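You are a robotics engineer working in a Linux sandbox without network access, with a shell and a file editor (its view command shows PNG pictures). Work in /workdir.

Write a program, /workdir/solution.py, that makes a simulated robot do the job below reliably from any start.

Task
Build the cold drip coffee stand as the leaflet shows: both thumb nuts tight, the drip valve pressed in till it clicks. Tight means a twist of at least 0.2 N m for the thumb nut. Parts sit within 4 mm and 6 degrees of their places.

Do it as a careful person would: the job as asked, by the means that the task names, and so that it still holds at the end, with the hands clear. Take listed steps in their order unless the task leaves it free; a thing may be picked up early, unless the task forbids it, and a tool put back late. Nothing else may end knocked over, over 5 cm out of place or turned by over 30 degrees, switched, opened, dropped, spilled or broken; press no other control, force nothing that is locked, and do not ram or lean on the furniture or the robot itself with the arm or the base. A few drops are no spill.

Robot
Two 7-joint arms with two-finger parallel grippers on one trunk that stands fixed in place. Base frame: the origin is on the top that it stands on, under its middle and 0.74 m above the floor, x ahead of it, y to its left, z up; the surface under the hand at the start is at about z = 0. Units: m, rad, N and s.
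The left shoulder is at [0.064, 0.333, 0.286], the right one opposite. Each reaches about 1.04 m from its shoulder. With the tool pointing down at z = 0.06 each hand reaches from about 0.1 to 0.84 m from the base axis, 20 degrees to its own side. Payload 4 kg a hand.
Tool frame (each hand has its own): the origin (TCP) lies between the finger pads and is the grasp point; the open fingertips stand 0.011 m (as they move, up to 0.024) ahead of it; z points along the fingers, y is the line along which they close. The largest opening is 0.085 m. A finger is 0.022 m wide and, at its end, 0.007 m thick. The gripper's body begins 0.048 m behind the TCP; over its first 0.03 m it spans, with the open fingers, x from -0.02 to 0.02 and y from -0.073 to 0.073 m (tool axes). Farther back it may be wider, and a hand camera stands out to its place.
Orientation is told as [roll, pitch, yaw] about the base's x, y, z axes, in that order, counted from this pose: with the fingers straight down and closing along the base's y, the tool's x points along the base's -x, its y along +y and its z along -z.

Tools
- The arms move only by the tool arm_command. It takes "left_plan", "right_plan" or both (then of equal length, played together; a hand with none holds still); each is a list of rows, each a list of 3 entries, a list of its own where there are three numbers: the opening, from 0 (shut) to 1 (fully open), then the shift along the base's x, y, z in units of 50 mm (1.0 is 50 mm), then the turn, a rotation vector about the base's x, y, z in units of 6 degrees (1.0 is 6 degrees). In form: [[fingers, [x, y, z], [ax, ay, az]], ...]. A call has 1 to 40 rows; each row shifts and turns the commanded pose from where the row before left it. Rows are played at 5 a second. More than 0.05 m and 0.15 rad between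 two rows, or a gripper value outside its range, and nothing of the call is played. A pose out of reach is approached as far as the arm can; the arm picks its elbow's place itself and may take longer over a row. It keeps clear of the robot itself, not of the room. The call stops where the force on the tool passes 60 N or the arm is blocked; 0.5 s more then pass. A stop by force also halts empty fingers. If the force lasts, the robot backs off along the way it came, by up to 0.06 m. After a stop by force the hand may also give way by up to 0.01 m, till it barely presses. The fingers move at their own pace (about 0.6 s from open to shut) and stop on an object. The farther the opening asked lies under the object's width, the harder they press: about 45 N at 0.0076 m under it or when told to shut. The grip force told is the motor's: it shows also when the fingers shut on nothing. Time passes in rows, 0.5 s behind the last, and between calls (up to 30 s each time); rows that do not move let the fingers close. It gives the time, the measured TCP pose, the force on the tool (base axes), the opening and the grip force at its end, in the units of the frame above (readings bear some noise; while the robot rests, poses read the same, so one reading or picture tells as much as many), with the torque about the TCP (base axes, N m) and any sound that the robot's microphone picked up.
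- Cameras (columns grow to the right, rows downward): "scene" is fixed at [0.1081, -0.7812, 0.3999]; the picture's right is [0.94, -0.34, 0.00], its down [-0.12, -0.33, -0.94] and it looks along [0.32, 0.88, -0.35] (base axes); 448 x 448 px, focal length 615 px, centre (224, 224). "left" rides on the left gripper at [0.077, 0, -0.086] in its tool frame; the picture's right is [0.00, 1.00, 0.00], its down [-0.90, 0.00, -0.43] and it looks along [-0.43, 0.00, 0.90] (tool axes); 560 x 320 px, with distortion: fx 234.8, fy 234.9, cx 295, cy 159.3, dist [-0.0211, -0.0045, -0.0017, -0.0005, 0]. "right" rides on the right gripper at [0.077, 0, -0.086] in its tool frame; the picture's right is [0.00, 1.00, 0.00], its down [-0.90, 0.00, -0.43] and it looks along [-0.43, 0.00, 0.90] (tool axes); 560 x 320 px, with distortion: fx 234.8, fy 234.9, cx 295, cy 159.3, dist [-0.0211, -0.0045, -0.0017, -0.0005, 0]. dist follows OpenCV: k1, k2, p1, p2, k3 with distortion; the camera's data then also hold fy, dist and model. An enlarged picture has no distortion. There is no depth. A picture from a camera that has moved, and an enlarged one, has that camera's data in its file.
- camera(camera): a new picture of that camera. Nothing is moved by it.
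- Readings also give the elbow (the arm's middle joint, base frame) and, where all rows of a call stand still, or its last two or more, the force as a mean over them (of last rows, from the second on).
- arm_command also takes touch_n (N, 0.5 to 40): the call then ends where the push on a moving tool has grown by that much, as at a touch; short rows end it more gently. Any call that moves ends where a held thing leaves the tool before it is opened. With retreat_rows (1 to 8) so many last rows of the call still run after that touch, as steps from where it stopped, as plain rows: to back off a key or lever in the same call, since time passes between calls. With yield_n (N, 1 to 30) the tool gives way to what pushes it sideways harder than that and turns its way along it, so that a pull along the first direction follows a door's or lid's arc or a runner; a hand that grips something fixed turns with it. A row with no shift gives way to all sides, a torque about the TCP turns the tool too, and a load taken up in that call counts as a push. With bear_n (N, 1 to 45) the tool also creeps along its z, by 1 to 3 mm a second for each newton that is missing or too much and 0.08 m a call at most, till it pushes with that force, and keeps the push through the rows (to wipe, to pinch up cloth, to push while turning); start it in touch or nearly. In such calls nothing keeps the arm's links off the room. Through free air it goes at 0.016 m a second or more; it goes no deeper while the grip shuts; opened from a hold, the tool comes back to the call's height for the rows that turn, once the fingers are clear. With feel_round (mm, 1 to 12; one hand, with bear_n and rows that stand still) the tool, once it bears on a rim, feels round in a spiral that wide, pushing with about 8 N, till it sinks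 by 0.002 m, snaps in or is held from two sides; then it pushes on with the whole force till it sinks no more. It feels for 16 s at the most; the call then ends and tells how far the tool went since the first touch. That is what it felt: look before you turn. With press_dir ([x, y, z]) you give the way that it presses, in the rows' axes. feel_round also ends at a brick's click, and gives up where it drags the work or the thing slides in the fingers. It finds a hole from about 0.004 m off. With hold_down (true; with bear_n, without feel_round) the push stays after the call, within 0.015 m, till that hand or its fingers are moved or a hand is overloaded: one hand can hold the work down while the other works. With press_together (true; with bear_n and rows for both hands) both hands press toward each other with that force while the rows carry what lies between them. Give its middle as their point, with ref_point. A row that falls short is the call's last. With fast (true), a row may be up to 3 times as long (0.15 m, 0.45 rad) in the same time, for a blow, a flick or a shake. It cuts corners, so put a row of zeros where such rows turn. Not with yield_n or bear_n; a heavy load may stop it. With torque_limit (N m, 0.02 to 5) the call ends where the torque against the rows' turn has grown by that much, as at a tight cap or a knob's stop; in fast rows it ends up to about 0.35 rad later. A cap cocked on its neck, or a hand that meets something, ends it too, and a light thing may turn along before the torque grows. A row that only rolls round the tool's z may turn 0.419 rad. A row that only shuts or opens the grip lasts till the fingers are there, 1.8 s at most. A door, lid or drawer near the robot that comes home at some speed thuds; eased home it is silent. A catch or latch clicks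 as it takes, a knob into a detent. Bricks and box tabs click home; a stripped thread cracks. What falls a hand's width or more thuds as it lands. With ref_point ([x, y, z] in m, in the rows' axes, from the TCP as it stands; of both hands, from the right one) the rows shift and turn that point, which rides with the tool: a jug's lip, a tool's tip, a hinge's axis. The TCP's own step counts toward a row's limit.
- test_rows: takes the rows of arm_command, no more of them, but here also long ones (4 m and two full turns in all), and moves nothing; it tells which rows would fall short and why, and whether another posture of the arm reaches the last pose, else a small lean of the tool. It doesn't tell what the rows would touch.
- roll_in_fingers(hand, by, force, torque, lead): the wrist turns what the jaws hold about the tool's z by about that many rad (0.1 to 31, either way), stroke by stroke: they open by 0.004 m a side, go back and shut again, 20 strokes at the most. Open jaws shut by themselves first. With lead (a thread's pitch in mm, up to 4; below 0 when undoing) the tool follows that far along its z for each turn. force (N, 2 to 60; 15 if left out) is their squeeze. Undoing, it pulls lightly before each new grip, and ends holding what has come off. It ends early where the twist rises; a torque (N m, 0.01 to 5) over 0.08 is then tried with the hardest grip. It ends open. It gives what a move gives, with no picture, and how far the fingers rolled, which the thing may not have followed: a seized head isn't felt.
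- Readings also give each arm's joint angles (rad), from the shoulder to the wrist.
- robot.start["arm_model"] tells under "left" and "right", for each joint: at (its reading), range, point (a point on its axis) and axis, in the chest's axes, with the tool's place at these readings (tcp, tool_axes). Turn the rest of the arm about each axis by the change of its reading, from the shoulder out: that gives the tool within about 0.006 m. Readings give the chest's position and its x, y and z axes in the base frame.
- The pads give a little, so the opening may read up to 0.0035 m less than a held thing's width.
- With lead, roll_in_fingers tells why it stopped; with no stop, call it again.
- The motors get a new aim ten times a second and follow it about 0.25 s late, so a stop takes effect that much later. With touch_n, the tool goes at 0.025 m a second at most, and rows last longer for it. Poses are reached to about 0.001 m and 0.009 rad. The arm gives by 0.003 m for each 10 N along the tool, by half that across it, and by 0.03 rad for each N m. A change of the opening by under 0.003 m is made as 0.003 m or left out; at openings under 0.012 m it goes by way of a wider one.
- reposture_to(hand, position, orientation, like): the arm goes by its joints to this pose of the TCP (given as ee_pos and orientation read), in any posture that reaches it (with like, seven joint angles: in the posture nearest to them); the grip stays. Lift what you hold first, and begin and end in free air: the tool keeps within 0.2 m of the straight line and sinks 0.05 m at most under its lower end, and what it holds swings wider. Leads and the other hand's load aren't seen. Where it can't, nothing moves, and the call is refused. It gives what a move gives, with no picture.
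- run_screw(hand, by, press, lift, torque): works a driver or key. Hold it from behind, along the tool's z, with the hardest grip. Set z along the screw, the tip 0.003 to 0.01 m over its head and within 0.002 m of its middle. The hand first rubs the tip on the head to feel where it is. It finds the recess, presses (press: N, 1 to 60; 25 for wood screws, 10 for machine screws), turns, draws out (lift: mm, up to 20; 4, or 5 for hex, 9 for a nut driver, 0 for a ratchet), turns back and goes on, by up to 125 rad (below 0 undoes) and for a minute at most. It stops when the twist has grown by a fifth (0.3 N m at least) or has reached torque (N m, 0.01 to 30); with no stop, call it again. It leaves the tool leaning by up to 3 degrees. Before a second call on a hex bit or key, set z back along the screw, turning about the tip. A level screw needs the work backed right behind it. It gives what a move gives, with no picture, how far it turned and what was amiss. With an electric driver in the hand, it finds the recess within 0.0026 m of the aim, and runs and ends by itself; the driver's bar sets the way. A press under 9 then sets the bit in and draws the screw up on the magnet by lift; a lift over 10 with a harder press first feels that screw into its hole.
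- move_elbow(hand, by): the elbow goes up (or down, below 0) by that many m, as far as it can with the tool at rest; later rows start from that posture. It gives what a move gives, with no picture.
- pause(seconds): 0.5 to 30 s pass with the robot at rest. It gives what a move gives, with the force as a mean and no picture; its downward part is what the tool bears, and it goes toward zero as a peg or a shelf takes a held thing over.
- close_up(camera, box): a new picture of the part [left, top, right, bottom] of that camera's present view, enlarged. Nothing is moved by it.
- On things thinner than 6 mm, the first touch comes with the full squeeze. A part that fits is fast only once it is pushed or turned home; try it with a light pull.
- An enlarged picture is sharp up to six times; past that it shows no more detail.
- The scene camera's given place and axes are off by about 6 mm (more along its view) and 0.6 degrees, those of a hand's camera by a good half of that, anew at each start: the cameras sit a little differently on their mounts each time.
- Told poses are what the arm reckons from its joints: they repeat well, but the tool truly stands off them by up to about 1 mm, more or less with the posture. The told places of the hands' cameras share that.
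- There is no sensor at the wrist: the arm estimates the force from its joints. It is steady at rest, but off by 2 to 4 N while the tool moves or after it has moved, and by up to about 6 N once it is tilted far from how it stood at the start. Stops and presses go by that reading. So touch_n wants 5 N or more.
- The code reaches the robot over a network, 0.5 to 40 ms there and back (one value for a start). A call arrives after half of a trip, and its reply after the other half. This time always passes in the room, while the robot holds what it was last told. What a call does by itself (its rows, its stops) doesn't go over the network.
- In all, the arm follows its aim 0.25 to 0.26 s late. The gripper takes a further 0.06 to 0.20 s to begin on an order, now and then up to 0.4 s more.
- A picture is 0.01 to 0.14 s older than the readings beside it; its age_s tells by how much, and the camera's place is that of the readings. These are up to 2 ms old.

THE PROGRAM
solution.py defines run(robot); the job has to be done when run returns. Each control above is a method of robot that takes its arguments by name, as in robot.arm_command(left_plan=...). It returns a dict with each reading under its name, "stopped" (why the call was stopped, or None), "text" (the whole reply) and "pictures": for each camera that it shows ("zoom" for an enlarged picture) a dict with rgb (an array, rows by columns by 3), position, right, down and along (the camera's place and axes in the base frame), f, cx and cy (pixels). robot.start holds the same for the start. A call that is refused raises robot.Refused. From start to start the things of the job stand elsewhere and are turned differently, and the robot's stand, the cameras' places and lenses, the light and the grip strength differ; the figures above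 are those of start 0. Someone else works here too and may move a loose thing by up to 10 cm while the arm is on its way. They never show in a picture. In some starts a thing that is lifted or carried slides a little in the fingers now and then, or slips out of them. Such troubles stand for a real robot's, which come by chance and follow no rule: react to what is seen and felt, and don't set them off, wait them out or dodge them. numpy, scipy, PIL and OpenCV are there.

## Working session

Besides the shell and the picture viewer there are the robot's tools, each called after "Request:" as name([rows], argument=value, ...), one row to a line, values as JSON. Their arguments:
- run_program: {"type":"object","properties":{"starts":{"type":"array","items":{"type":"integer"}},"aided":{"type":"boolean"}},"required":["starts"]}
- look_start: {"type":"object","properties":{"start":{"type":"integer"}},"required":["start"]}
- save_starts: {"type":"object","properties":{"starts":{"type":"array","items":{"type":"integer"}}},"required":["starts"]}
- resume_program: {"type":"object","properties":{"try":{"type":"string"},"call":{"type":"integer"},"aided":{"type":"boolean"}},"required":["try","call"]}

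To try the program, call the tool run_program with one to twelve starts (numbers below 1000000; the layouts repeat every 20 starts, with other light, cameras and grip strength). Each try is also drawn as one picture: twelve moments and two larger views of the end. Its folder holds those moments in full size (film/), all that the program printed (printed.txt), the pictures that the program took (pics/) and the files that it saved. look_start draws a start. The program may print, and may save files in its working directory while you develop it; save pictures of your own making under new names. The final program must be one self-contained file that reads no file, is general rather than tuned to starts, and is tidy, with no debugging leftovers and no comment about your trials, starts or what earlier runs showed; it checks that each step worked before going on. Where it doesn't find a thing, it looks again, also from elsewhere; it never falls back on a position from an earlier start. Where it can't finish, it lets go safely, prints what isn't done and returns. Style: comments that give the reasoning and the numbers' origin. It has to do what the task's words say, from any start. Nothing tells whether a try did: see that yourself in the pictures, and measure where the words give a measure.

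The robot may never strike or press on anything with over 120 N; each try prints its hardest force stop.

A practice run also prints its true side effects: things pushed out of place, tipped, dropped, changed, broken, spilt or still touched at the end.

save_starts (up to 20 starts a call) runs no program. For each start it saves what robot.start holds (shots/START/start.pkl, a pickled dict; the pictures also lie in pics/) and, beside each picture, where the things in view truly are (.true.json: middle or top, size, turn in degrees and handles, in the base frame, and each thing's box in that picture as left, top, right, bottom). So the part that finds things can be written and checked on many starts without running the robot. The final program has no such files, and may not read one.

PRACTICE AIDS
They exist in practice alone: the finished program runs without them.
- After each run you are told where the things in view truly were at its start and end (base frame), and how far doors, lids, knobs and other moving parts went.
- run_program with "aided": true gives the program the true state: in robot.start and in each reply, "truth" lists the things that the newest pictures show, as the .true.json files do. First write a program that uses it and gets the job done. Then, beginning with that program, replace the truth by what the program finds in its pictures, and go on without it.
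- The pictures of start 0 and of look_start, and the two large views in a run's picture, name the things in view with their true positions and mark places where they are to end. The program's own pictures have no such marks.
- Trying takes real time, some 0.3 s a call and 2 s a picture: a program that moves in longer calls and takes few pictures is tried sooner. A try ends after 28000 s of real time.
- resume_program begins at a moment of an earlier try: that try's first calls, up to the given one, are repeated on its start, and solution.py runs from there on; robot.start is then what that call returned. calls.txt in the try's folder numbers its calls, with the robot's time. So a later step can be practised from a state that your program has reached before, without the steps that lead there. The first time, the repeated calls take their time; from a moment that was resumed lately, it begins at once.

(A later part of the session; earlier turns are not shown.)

View /workdir/tmp/m.png

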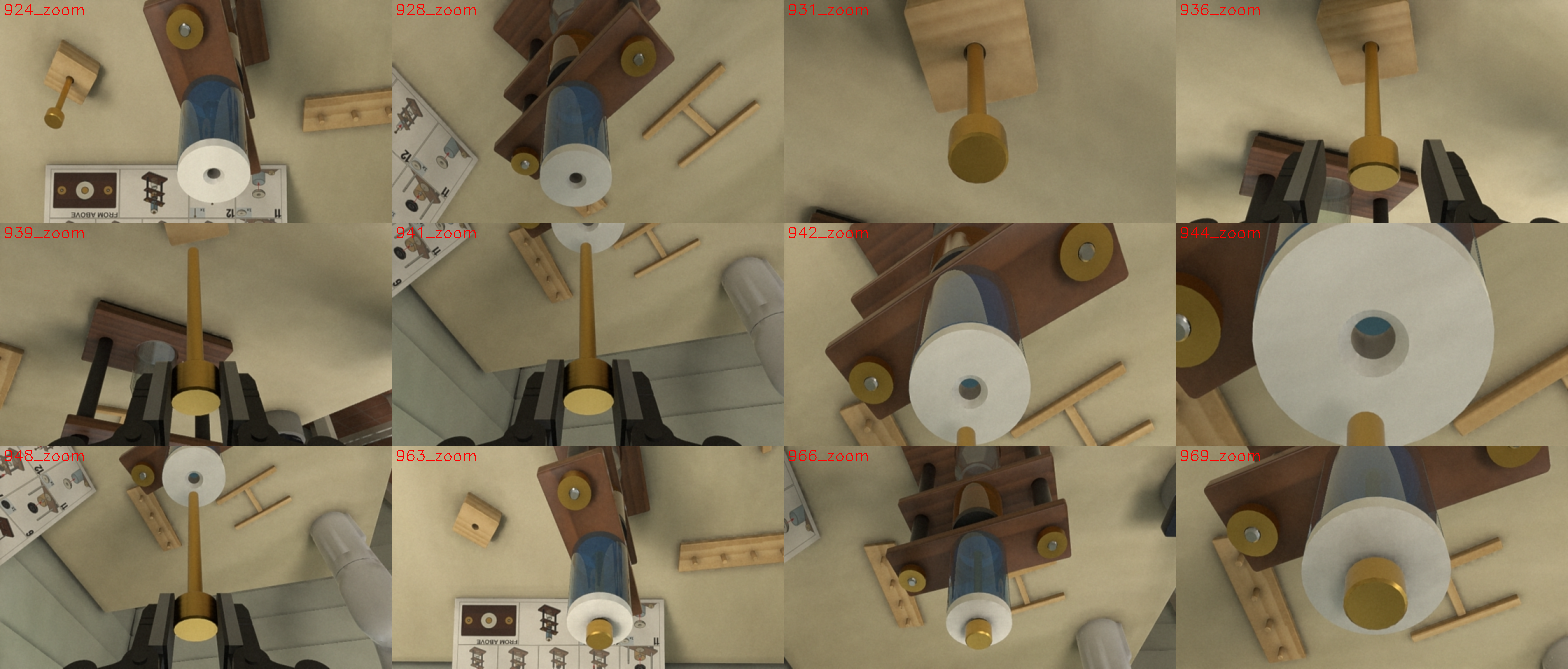

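Request:
run_program(starts=[164,165,166,167,168,169,170,171], aided=false)

```text
start 164: the program ran to its end; ended at 1829 s after 773 calls; force stops 0; side effects: none; picture: runs/040_start164/film.png
truly, at the start (base frame, m): stand base middle [0.303, 0.05, 0.132], turned 128.0 degrees; long sleeve middle [0.501, 0.295, 0.07], turned -82.0 degrees; short sleeve middle [0.516, 0.196, 0.053], turned -82.0 degrees; long sleeve middle [0.508, 0.245, 0.07], turned -82.0 degrees; short sleeve middle [0.523, 0.146, 0.053], turned -82.0 degrees; stand shelf middle [0.29, 0.277, 0.017], turned -88.0 degrees; coffee jug middle [0.446, -0.214, 0.046], turned -177.0 degrees; grounds cup middle [0.588, -0.418, 0.034], turned -112.0 degrees; water tank middle [0.509, -0.089, 0.051], turned 88.0 degrees; steel filter middle [0.503, 0.024, 0.023], turned 47.0 degrees; cup lid middle [0.246, -0.284, 0.008], turned -118.0 degrees; tank lid middle [0.441, -0.35, 0.008], turned 135.0 degrees; thumb nut middle [0.573, 0.498, 0.007], turned 93.0 degrees; thumb nut middle [0.622, 0.291, 0.007], turned -69.0 degrees; drip valve middle [0.529, -0.175, 0.066], turned -94.0 degrees; peg holder middle [0.512, 0.22, 0.015], turned -82.0 degrees
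truly, at the end (base frame, m): stand base middle [0.303, 0.049, 0.132], turned 128.0 degrees; long sleeve middle [0.26, 0.105, 0.082], turned -114.0 degrees; short sleeve middle [0.345, -0.006, 0.194], turned 37.0 degrees; stand shelf middle [0.303, 0.05, 0.147], turned -52.0 degrees; long sleeve middle [0.346, -0.006, 0.082], turned -134.0 degrees; short sleeve middle [0.26, 0.104, 0.194], turned -114.0 degrees; stand shelf middle [0.303, 0.049, 0.242], turned 128.0 degrees; coffee jug middle [0.303, 0.05, 0.062], turned -149.0 degrees; grounds cup middle [0.304, 0.05, 0.17], turned -25.0 degrees; water tank middle [0.302, 0.048, 0.281], turned 136.0 degrees; steel filter middle [0.304, 0.05, 0.178], turned 84.0 degrees; cup lid middle [0.304, 0.05, 0.204], turned 66.0 degrees; tank lid middle [0.302, 0.048, 0.332], turned -122.0 degrees; thumb nut middle [0.26, 0.105, 0.254], turned 137.0 degrees; thumb nut middle [0.346, -0.006, 0.254], turned -14.0 degrees; drip valve middle [0.302, 0.048, 0.296], turned -166.0 degrees
Looking again, since the cup lid is not where it was.
The stand is built: both thumb nuts are tight and the drip valve has clicked in.

start 165: the program ran to its end; ended at 1958 s after 794 calls; force stops 0; side effects: none; picture: runs/040_start165/film.png
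truly, at the start (base frame, m): stand base middle [0.317, 0.018, 0.132], turned -27.0 degrees; long sleeve middle [0.394, 0.316, 0.07], turned -88.0 degrees; short sleeve middle [0.398, 0.216, 0.053], turned -88.0 degrees; stand shelf middle [0.16, 0.312, 0.017], turned -98.0 degrees; long sleeve middle [0.396, 0.266, 0.07], turned -88.0 degrees; short sleeve middle [0.399, 0.166, 0.053], turned -88.0 degrees; stand shelf middle [0.25, 0.3, 0.017], turned -98.0 degrees; coffee jug middle [0.127, -0.015, 0.046], turned -104.0 degrees; grounds cup middle [0.215, -0.342, 0.034], turned 70.0 degrees; water tank middle [0.188, -0.154, 0.051], turned 169.0 degrees; steel filter middle [0.323, -0.28, 0.023], turned -143.0 degrees; cup lid middle [0.047, -0.214, 0.008], turned -171.0 degrees; tank lid middle [0.465, -0.346, 0.008], turned -36.0 degrees; thumb nut middle [0.496, 0.34, 0.007], turned -50.0 degrees; thumb nut middle [0.526, 0.398, 0.007], turned -7.0 degrees; drip valve middle [0.383, -0.148, 0.066], turned -101.0 degrees
truly, at the end (base frame, m): stand base middle [0.317, 0.019, 0.132], turned -27.0 degrees; long sleeve middle [0.255, 0.051, 0.082], turned -105.0 degrees; short sleeve middle [0.254, 0.051, 0.194], turned 52.0 degrees; stand shelf middle [0.317, 0.018, 0.147], turned 153.0 degrees; long sleeve middle [0.379, -0.013, 0.082], turned -161.0 degrees; short sleeve middle [0.379, -0.013, 0.194], turned 43.0 degrees; stand shelf middle [0.316, 0.019, 0.242], turned 153.0 degrees; coffee jug middle [0.317, 0.019, 0.062], turned -20.0 degrees; grounds cup middle [0.317, 0.018, 0.17], turned 163.0 degrees; water tank middle [0.316, 0.018, 0.281], turned -38.0 degrees; steel filter middle [0.318, 0.018, 0.178], turned -15.0 degrees; cup lid middle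 [0.318, 0.017, 0.204], turned -29.0 degrees; tank lid middle [0.316, 0.018, 0.332], turned 88.0 degrees; thumb nut middle [0.254, 0.051, 0.254], turned 49.0 degrees; thumb nut middle [0.379, -0.013, 0.254], turned 72.0 degrees; drip valve middle [0.316, 0.018, 0.296], turned -158.0 degrees
Looking again, since the shelf has slipped in the fingers.
The stand is built: both thumb nuts are tight and the drip valve has clicked in.

start 166: the program ran to its end; ended at 1799 s after 716 calls; force stops 0; side effects: none; picture: runs/040_start166/film.png
truly, at the start (base frame, m): stand base middle [0.19, 0.083, 0.132], turned -73.0 degrees; long sleeve middle [0.495, 0.423, 0.07], turned -103.0 degrees; short sleeve middle [0.473, 0.325, 0.053], turned -103.0 degrees; stand shelf middle [0.254, 0.363, 0.017], turned -94.0 degrees; long sleeve middle [0.484, 0.374, 0.07], turned -103.0 degrees; short sleeve middle [0.462, 0.276, 0.053], turned -103.0 degrees; stand shelf middle [0.344, 0.357, 0.017], turned -94.0 degrees; coffee jug middle [0.417, 0.057, 0.046], turned 94.0 degrees; grounds cup middle [0.239, -0.145, 0.034], turned -80.0 degrees; water tank middle [0.335, -0.209, 0.051], turned -157.0 degrees; steel filter middle [0.469, 0.195, 0.023], turned -130.0 degrees; cup lid middle [0.193, -0.301, 0.008], turned 91.0 degrees; tank lid middle [0.498, -0.302, 0.008], turned -89.0 degrees; thumb nut middle [0.15, 0.23, 0.007], turned -48.0 degrees; thumb nut middle [0.493, 0.535, 0.007], turned 134.0 degrees; drip valve middle [0.429, -0.11, 0.066], turned -119.0 degrees
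truly, at the end (base frame, m): stand base middle [0.189, 0.083, 0.132], turned -73.0 degrees; long sleeve middle [0.21, 0.016, 0.082], turned -175.0 degrees; short sleeve middle [0.21, 0.016, 0.194], turned 24.0 degrees; stand shelf middle [0.189, 0.083, 0.242], turned -73.0 degrees; long sleeve middle [0.169, 0.149, 0.082], turned -56.0 degrees; short sleeve middle [0.169, 0.15, 0.194], turned 34.0 degrees; stand shelf middle [0.19, 0.082, 0.147], turned 107.0 degrees; coffee jug middle [0.189, 0.082, 0.062], turned -109.0 degrees; grounds cup middle [0.189, 0.082, 0.17], turned 27.0 degrees; water tank middle [0.189, 0.083, 0.281], turned -50.0 degrees; steel filter middle [0.19, 0.082, 0.178], turned -43.0 degrees; cup lid middle [0.19, 0.082, 0.204], turned -63.0 degrees; tank lid middle [0.189, 0.083, 0.332], turned -23.0 degrees; thumb nut middle [0.21, 0.016, 0.254], turned 153.0 degrees; thumb nut middle [0.169, 0.15, 0.254], turned 156.0 degrees; drip valve middle [0.189, 0.083, 0.296], turned 154.0 degrees
The stand is built: both thumb nuts are tight and the drip valve has clicked in.

start 167: the program ran to its end; ended at 1855 s after 765 calls; force stops 0; side effects: none; picture: runs/040_start167/film.png
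truly, at the start (base frame, m): stand base middle [0.305, 0.194, 0.132], turned -177.0 degrees; long sleeve middle [0.526, 0.42, 0.07], turned -58.0 degrees; short sleeve middle [0.579, 0.336, 0.053], turned -58.0 degrees; stand shelf middle [0.35, 0.388, 0.017], turned -89.0 degrees; long sleeve middle [0.553, 0.378, 0.07], turned -58.0 degrees; short sleeve middle [0.606, 0.294, 0.053], turned -58.0 degrees; stand shelf middle [0.44, 0.39, 0.017], turned -89.0 degrees; coffee jug middle [0.469, 0.104, 0.046], turned -60.0 degrees; grounds cup middle [0.472, -0.256, 0.034], turned 62.0 degrees; water tank middle [0.465, -0.16, 0.051], turned -101.0 degrees; steel filter middle [0.294, 0.043, 0.023], turned 16.0 degrees; cup lid middle [0.205, -0.081, 0.008], turned 110.0 degrees; tank lid middle [0.21, -0.259, 0.008], turned 38.0 degrees; thumb nut middle [0.511, 0.51, 0.007], turned -39.0 degrees; thumb nut middle [0.17, 0.401, 0.007], turned -22.0 degrees; drip valve middle [0.439, -0.071, 0.066], turned -108.0 degrees
truly, at the end (base frame, m): stand base middle [0.305, 0.195, 0.132], turned -177.0 degrees; long sleeve middle [0.375, 0.199, 0.082], turned 66.0 degrees; short sleeve middle [0.375, 0.199, 0.194], turned 66.0 degrees; stand shelf middle [0.305, 0.195, 0.242], turned -177.0 degrees; long sleeve middle [0.234, 0.191, 0.082], turned -126.0 degrees; short sleeve middle [0.235, 0.191, 0.194], turned 65.0 degrees; stand shelf middle [0.304, 0.195, 0.147], turned 3.0 degrees; coffee jug middle [0.305, 0.196, 0.062], turned -12.0 degrees; grounds cup middle [0.305, 0.195, 0.17], turned 14.0 degrees; water tank middle [0.305, 0.196, 0.281], turned -129.0 degrees; steel filter middle [0.306, 0.195, 0.178], turned 18.0 degrees; tank lid middle [0.305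, 0.195, 0.332], turned 41.0 degrees; thumb nut middle [0.375, 0.198, 0.254], turned -102.0 degrees; thumb nut middle [0.235, 0.191, 0.254], turned -27.0 degrees; drip valve middle [0.305, 0.196, 0.296], turned -4.0 degrees; yellow lid middle [0.35, -0.728, 0.02], turned -90.0 degrees
The stand is built: both thumb nuts are tight and the drip valve has clicked in.

start 168: the program ran to its end; ended at 1812 s after 763 calls; force stops 0; side effects: none; picture: runs/040_start168/film.png
truly, at the start (base frame, m): stand base middle [0.394, 0.036, 0.132], turned 175.0 degrees; long sleeve middle [0.515, 0.381, 0.07], turned -97.0 degrees; short sleeve middle [0.502, 0.282, 0.053], turned -97.0 degrees; stand shelf middle [0.244, 0.287, 0.017], turned -125.0 degrees; long sleeve middle [0.508, 0.332, 0.07], turned -97.0 degrees; short sleeve middle [0.496, 0.232, 0.053], turned -97.0 degrees; stand shelf middle [0.318, 0.235, 0.017], turned -125.0 degrees; coffee jug middle [0.327, -0.094, 0.046], turned 138.0 degrees; grounds cup middle [0.331, -0.22, 0.034], turned 166.0 degrees; water tank middle [0.519, -0.244, 0.051], turned -34.0 degrees; steel filter middle [0.42, -0.149, 0.023], turned 90.0 degrees; cup lid middle [0.154, -0.192, 0.008], turned 147.0 degrees; tank lid middle [0.367, -0.407, 0.008], turned -171.0 degrees; thumb nut middle [0.409, 0.365, 0.007], turned 112.0 degrees; thumb nut middle [0.296, 0.46, 0.007], turned 110.0 degrees; drip valve middle [0.512, -0.119, 0.066], turned -103.0 degrees
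truly, at the end (base frame, m): stand base middle [0.394, 0.037, 0.132], turned 174.0 degrees; long sleeve middle [0.464, 0.029, 0.082], turned -164.0 degrees; short sleeve middle [0.325, 0.044, 0.194], turned 16.0 degrees; stand shelf middle [0.395, 0.037, 0.242], turned 174.0 degrees; long sleeve middle [0.324, 0.043, 0.082], turned -152.0 degrees; short sleeve middle [0.464, 0.03, 0.194], turned 28.0 degrees; stand shelf middle [0.394, 0.037, 0.147], turned -6.0 degrees; coffee jug middle [0.394, 0.036, 0.062], turned 22.0 degrees; grounds cup middle [0.393, 0.037, 0.17], turned -19.0 degrees; water tank middle [0.395, 0.036, 0.281], turned 79.0 degrees; steel filter middle [0.393, 0.038, 0.178], turned -156.0 degrees; cup lid middle [0.393, 0.037, 0.204], turned -39.0 degrees; tank lid middle [0.395, 0.036, 0.332], turned 101.0 degrees; thumb nut middle [0.325, 0.043, 0.254], turned -127.0 degrees; thumb nut middle [0.464, 0.03, 0.254], turned 89.0 degrees; drip valve middle [0.395, 0.036, 0.296], turned -139.0 degrees
The stand is built: both thumb nuts are tight and the drip valve has clicked in.

start 169: the program ran to its end; ended at 2259 s after 912 calls; force stops 0; side effects: none; picture: runs/040_start169/film.png
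truly, at the start (base frame, m): stand base middle [0.42, 0.06, 0.132], turned -144.0 degrees; long sleeve middle [0.537, 0.38, 0.07], turned -87.0 degrees; short sleeve middle [0.543, 0.28, 0.053], turned -87.0 degrees; stand shelf middle [0.351, 0.29, 0.017], turned -72.0 degrees; long sleeve middle [0.54, 0.33, 0.07], turned -87.0 degrees; short sleeve middle [0.545, 0.23, 0.053], turned -87.0 degrees; stand shelf middle [0.436, 0.318, 0.017], turned -72.0 degrees; coffee jug middle [0.485, -0.16, 0.046], turned -47.0 degrees; grounds cup middle [0.284, -0.103, 0.034], turned -71.0 degrees; water tank middle [0.385, -0.232, 0.051], turned 39.0 degrees; steel filter middle [0.262, 0.105, 0.023], turned 158.0 degrees; cup lid middle [0.409, -0.332, 0.008], turned -69.0 degrees; tank lid middle [0.178, -0.191, 0.008], turned -136.0 degrees; thumb nut middle [0.188, 0.149, 0.007], turned -134.0 degrees; thumb nut middle [0.419, 0.441, 0.007], turned 85.0 degrees; drip valve middle [0.388, -0.109, 0.066], turned -72.0 degrees
truly, at the end (base frame, m): stand base middle [0.42, 0.06, 0.132], turned -144.0 degrees; long sleeve middle [0.476, 0.102, 0.082], turned -111.0 degrees; short sleeve middle [0.477, 0.102, 0.194], turned -111.0 degrees; stand shelf middle [0.42, 0.06, 0.242], turned 36.0 degrees; long sleeve middle [0.364, 0.018, 0.082], turned -131.0 degrees; short sleeve middle [0.364, 0.019, 0.194], turned -110.0 degrees; stand shelf middle [0.42, 0.06, 0.147], turned -144.0 degrees; coffee jug middle [0.419, 0.061, 0.062], turned -17.0 degrees; grounds cup middle [0.421, 0.059, 0.17], turned 5.0 degrees; water tank middle [0.42, 0.06, 0.281], turned 65.0 degrees; cup lid middle [0.421, 0.06, 0.204], turned -33.0 degrees; tank lid middle [0.421, 0.059,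 0.332], turned -98.0 degrees; thumb nut middle [0.364, 0.019, 0.254], turned -126.0 degrees; thumb nut middle [0.477, 0.102, 0.254], turned 54.0 degrees; drip valve middle [0.42, 0.06, 0.296], turned -146.0 degrees; yellow lid middle [0.35, -0.828, 0.02], turned -90.0 degrees
Looking again, since the thumb nut has slipped in the fingers.
Looking again, since the tank lid has slipped in the fingers.
The stand is built: both thumb nuts are tight and the drip valve has clicked in.

start 170: the program ran to its end; ended at 1926 s after 801 calls; force stops 0; side effects: none; picture: runs/040_start170/film.png
truly, at the start (base frame, m): stand base middle [0.26, 0.069, 0.132], turned -111.0 degrees; long sleeve middle [0.487, 0.419, 0.07], turned -83.0 degrees; short sleeve middle [0.499, 0.32, 0.053], turned -83.0 degrees; stand shelf middle [0.206, 0.318, 0.017], turned -79.0 degrees; long sleeve middle [0.493, 0.369, 0.07], turned -83.0 degrees; short sleeve middle [0.505, 0.27, 0.053], turned -83.0 degrees; stand shelf middle [0.295, 0.335, 0.017], turned -79.0 degrees; coffee jug middle [0.239, -0.174, 0.046], turned 114.0 degrees; grounds cup middle [0.449, -0.317, 0.034], turned -93.0 degrees; water tank middle [0.418, 0.089, 0.051], turned -138.0 degrees; steel filter middle [0.498, 0.065, 0.023], turned -90.0 degrees; cup lid middle [0.555, -0.27, 0.008], turned 28.0 degrees; tank lid middle [0.344, -0.132, 0.008], turned -67.0 degrees; thumb nut middle [0.453, 0.506, 0.007], turned 166.0 degrees; thumb nut middle [0.57, 0.303, 0.007], turned 13.0 degrees; drip valve middle [0.483, -0.116, 0.066], turned -80.0 degrees
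truly, at the end (base frame, m): stand base middle [0.26, 0.069, 0.132], turned -111.0 degrees; long sleeve middle [0.285, 0.135, 0.082], turned -134.0 degrees; short sleeve middle [0.235, 0.004, 0.194], turned -123.0 degrees; stand shelf middle [0.26, 0.069, 0.242], turned 69.0 degrees; long sleeve middle [0.235, 0.004, 0.082], turned -144.0 degrees; short sleeve middle [0.285, 0.134, 0.194], turned -123.0 degrees; stand shelf middle [0.26, 0.07, 0.147], turned 69.0 degrees; coffee jug middle [0.261, 0.069, 0.062], turned -76.0 degrees; grounds cup middle [0.261, 0.071, 0.17], turned -32.0 degrees; water tank middle [0.259, 0.069, 0.281], turned -79.0 degrees; steel filter middle [0.262, 0.071, 0.178], turned -40.0 degrees; cup lid middle [0.261, 0.071, 0.204], turned 87.0 degrees; tank lid middle [0.26, 0.068, 0.332], turned 33.0 degrees; thumb nut middle [0.285, 0.134, 0.254], turned 148.0 degrees; thumb nut middle [0.235, 0.004, 0.254], turned 14.0 degrees; drip valve middle [0.259, 0.069, 0.296], turned 72.0 degrees
Looking again, since the grounds cup is not where it was.
The stand is built: both thumb nuts are tight and the drip valve has clicked in.

start 171: the program ran to its end; ended at 3652 s after 1228 calls; force stops 0; side effects: none; picture: runs/040_start171/film.png
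truly, at the start (base frame, m): stand base middle [0.203, 0.153, 0.132], turned -135.0 degrees; long sleeve middle [0.434, 0.447, 0.07], turned -93.0 degrees; short sleeve middle [0.429, 0.347, 0.053], turned -93.0 degrees; stand shelf middle [0.255, 0.392, 0.017], turned -87.0 degrees; long sleeve middle [0.431, 0.397, 0.07], turned -93.0 degrees; short sleeve middle [0.427, 0.297, 0.053], turned -93.0 degrees; stand shelf middle [0.345, 0.397, 0.017], turned -87.0 degrees; coffee jug middle [0.405, 0.104, 0.046], turned -76.0 degrees; grounds cup middle [0.251, -0.323, 0.034], turned 94.0 degrees; water tank middle [0.366, -0.147, 0.051], turned 160.0 degrees; steel filter middle [0.451, 0.197, 0.023], turned -61.0 degrees; cup lid middle [0.18, -0.037, 0.008], turned -176.0 degrees; tank lid middle [0.394, -0.007, 0.008], turned 22.0 degrees; drip valve middle [0.462, -0.1, 0.066], turned -101.0 degrees; valve holder middle [0.461, -0.099, 0.016], turned -101.0 degrees; peg holder middle [0.43, 0.372, 0.015], turned -93.0 degrees
truly, at the end (base frame, m): stand base middle [0.204, 0.153, 0.132], turned -135.0 degrees; long sleeve middle [0.155, 0.103, 0.082], turned -8.0 degrees; short sleeve middle [0.253, 0.203, 0.194], turned -107.0 degrees; stand shelf middle [0.204, 0.153, 0.242], turned -135.0 degrees; long sleeve middle [0.254, 0.202, 0.082], turned -64.0 degrees; short sleeve middle [0.155, 0.104, 0.194], turned 16.0 degrees; stand shelf middle [0.204, 0.153, 0.147], turned -135.0 degrees; coffee jug middle [0.203, 0.153, 0.062], turned -61.0 degrees; grounds cup middle [0.204, 0.153, 0.17], turned 139.0 degrees; water tank middle [0.205, 0.153, 0.281], turned -156.0 degrees; steel filter middle [0.204, 0.152, 0.178], turned -35.0 degrees; cup lid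 middle [0.203, 0.153, 0.204], turned -150.0 degrees; tank lid middle [0.208, 0.151, 0.336], turned 62.0 degrees; thumb nut middle [0.253, 0.202, 0.254], turned 8.0 degrees; thumb nut middle [0.154, 0.103, 0.254], turned -173.0 degrees; drip valve middle [0.462, -0.1, 0.066], turned -101.0 degrees
Looking again, since the thumb nut is not where it was.
Looking whether it has fallen into its place, since the tank lid has slipped in the fingers.
Looking again, since the tank lid does not show in its place.
Looking again, since no hand finds room to fit the tank lid.
Looking again, since the tank lid is not where it was.
Looking again, since the tank lid is not where it was.
Looking again, since no hand finds room to fit the tank lid.
Looking again, since no hand finds room to fit the tank lid.
Looking again, since the tank lid is not where it was.
Stopped, since no hand finds room to fit the tank lid. Not done: tank lid, drip valve.
```

View /workdir/runs/040_start171/film.png

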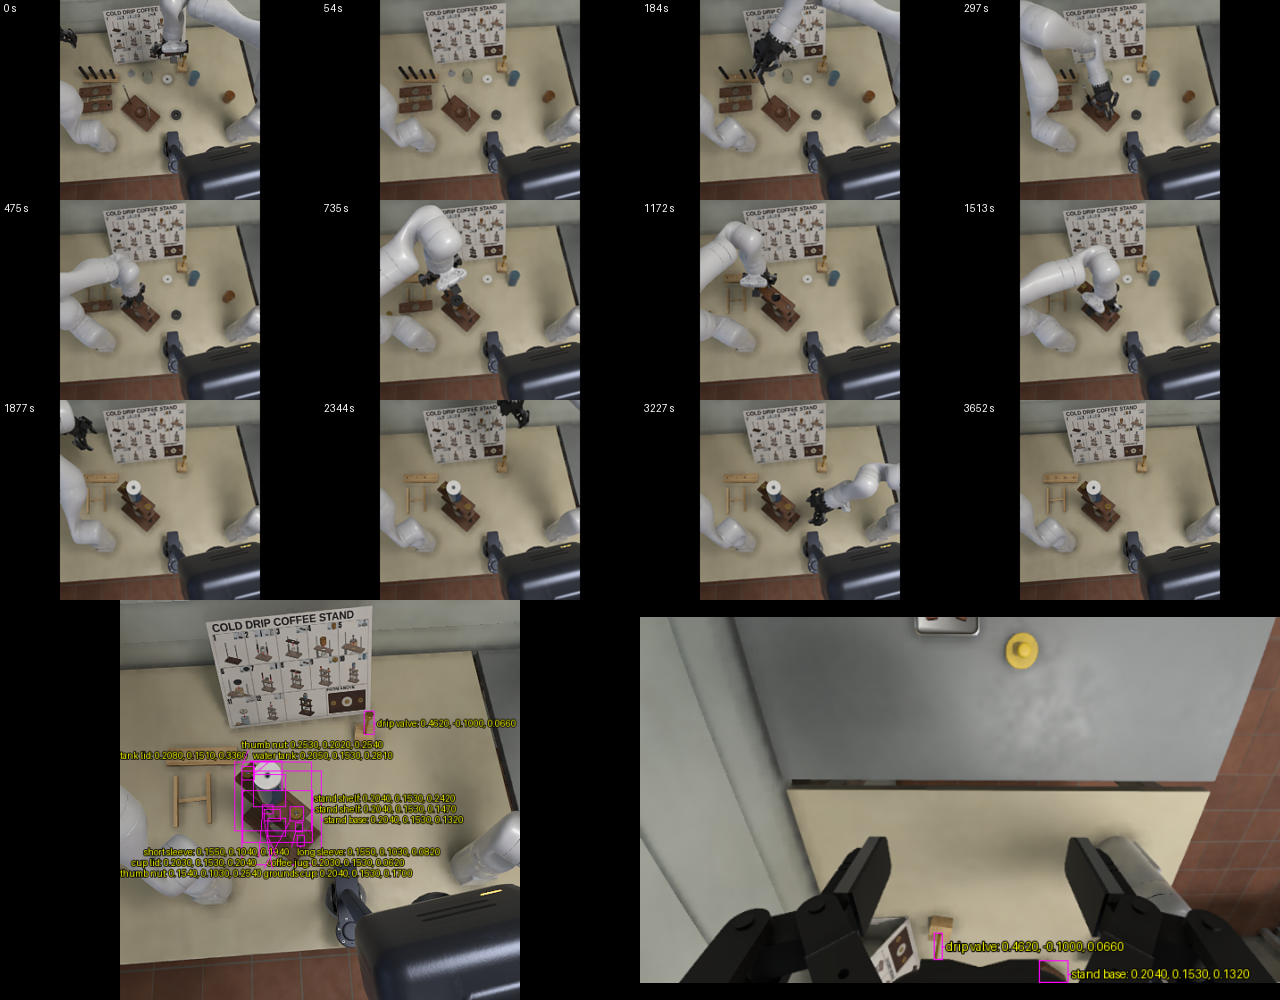

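```bash
cd /workdir && wc -l src/*.py && cat runs/040_start171/printed.txt && sed -n 780,960p runs/040_start171/calls.txt | cut -c1-170
```

```text
   297 src/a_geometry.py
   177 src/b_parts.py
   456 src/c_vision.py
   235 src/d_motion.py
    86 src/dev.py
    40 src/dev_chaos.py
    34 src/dev_collect.py
    37 src/dev_drop.py
    55 src/dev_wedge.py
   173 src/e_plan.py
   272 src/f_task.py
   267 src/g_steps.py
   470 src/h_job.py
    15 src/z_run.py
  2614 total
Looking again, since the thumb nut is not where it was.
Looking whether it has fallen into its place, since the tank lid has slipped in the fingers.
Looking again, since the tank lid does not show in its place.
Looking again, since no hand finds room to fit the tank lid.
Looking again, since the tank lid is not where it was.
Looking again, since the tank lid is not where it was.
Looking again, since no hand finds room to fit the tank lid.
Looking again, since no hand finds room to fit the tank lid.
Looking again, since the tank lid is not where it was.
Stopped, since no hand finds room to fit the tank lid. Not done: tank lid, drip valve.
780 1976.0 s close_up
781 1978.7 s arm_command
782 1978.7 s close_up
783 1981.6 s arm_command
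784 1982.4 s move_elbow
785 1982.4 s close_up
786 1985.1 s arm_command
787 1987.1 s reposture_to
788 1987.2 s close_up
789 1991.4 s arm_command
790 1992.2 s move_elbow
791 1994.6 s reposture_to
792 1997.0 s arm_command
793 1997.0 s close_up
794 1999.7 s arm_command
795 1999.7 s close_up
796 2002.5 s arm_command
797 2003.4 s move_elbow
798 2005.3 s reposture_to
799 2005.3 s close_up
800 2008.0 s arm_command
801 2008.0 s close_up
802 2039.9 s arm_command
803 2040.7 s move_elbow
804 2042.7 s reposture_to
805 2051.7 s arm_command
806 2052.4 s arm_command
807 2055.1 s reposture_to
808 2055.2 s close_up
809 2058.8 s arm_command
810 2058.8 s close_up
811 2072.6 s arm_command
812 2072.6 s close_up
813 2076.7 s arm_command
814 2076.7 s close_up
815 2106.8 s arm_command
816 2108.3 s move_elbow
817 2110.1 s reposture_to
818 2111.3 s arm_command
819 2119.3 s arm_command
820 2121.9 s move_elbow
821 2121.9 s close_up
822 2123.1 s arm_command
823 2124.2 s arm_command
824 2125.3 s arm_command
825 2130.2 s arm_command
826 2130.2 s close_up
827 2132.3 s arm_command
828 2140.3 s arm_command
829 2141.7 s move_elbow
830 2143.9 s reposture_to
831 2146.2 s arm_command
832 2146.2 s close_up
833 2148.8 s arm_command
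834 2148.9 s close_up
835 2151.9 s arm_command
836 2152.8 s move_elbow
837 2154.5 s reposture_to
838 2154.5 s close_up
839 2157.3 s arm_command
840 2157.3 s close_up
841 2161.6 s arm_command
842 2162.4 s move_elbow
843 2164.3 s reposture_to
844 2167.0 s arm_command
845 2167.0 s close_up
846 2169.6 s arm_command
847 2169.6 s close_up
848 2172.5 s arm_command
849 2173.3 s move_elbow
850 2175.2 s reposture_to
851 2175.2 s close_up
852 2177.9 s arm_command
853 2177.9 s close_up
854 2210.0 s arm_command
855 2210.8 s move_elbow
856 2212.7 s reposture_to
857 2216.3 s arm_command
858 2216.3 s close_up
859 2225.1 s arm_command
860 2225.8 s arm_command
861 2227.6 s move_elbow
862 2229.2 s reposture_to
863 2229.2 s close_up
864 2243.8 s arm_command
865 2245.3 s move_elbow
866 2245.3 s close_up
867 2250.4 s arm_command
868 2250.4 s close_up
869 2274.5 s arm_command
870 2274.5 s close_up
871 2283.3 s arm_command
872 2284.8 s arm_command
873 2286.1 s move_elbow
874 2288.7 s reposture_to
875 2294.1 s arm_command
876 2296.8 s reposture_to
877 2296.8 s close_up
878 2315.5 s arm_command
879 2317.1 s move_elbow
880 2318.7 s reposture_to
881 2321.4 s arm_command
882 2321.4 s close_up
883 2323.6 s arm_command
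884 2323.6 s close_up
885 2327.1 s arm_command
886 2328.6 s move_elbow
887 2328.6 s close_up
888 2330.9 s arm_command
889 2330.9 s close_up
890 2335.3 s arm_command
891 2336.2 s move_elbow
892 2338.8 s arm_command
893 2338.8 s close_up
894 2341.0 s arm_command
895 2341.1 s close_up
896 2344.5 s arm_command
897 2345.8 s move_elbow
898 2345.8 s close_up
899 2348.1 s arm_command
900 2349.8 s reposture_to
901 2349.8 s close_up
902 2388.3 s arm_command
903 2389.2 s arm_command
904 2390.6 s move_elbow
905 2392.2 s reposture_to
906 2392.2 s close_up
907 2396.7 s arm_command
908 2396.8 s close_up
909 2427.9 s arm_command
910 2431.1 s arm_command
911 2431.1 s close_up
912 2432.2 s arm_command
913 2439.8 s arm_command
914 2441.8 s move_elbow
915 2444.2 s reposture_to
916 2446.4 s arm_command
917 2446.4 s close_up
918 2449.1 s arm_command
919 2449.1 s close_up
920 2452.2 s arm_command
921 2452.2 s close_up
922 2454.9 s arm_command
923 2454.9 s close_up
924 2459.2 s arm_command
925 2460.0 s move_elbow
926 2461.6 s reposture_to
927 2464.3 s arm_command
928 2464.3 s close_up
929 2466.9 s arm_command
930 2466.9 s close_up
931 2469.8 s arm_command
932 2470.6 s move_elbow
933 2472.5 s reposture_to
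934 2472.5 s close_up
935 2475.2 s arm_command
936 2475.2 s close_up
937 2503.5 s arm_command
938 2503.5 s close_up
939 2512.4 s arm_command
940 2514.7 s arm_command
941 2514.7 s close_up
942 2541.6 s arm_command
943 2546.9 s arm_command
944 2549.1 s reposture_to
945 2549.1 s close_up
946 2555.1 s arm_command
947 2555.9 s move_elbow
948 2555.9 s close_up
949 2582.2 s arm_command
950 2583.0 s move_elbow
951 2585.5 s reposture_to
952 2587.7 s arm_command
953 2587.7 s close_up
954 2590.4 s arm_command
955 2590.4 s close_up
956 2593.3 s arm_command
957 2594.1 s move_elbow
958 2595.9 s reposture_to
959 2595.9 s close_up
960 2598.7 s arm_command
```

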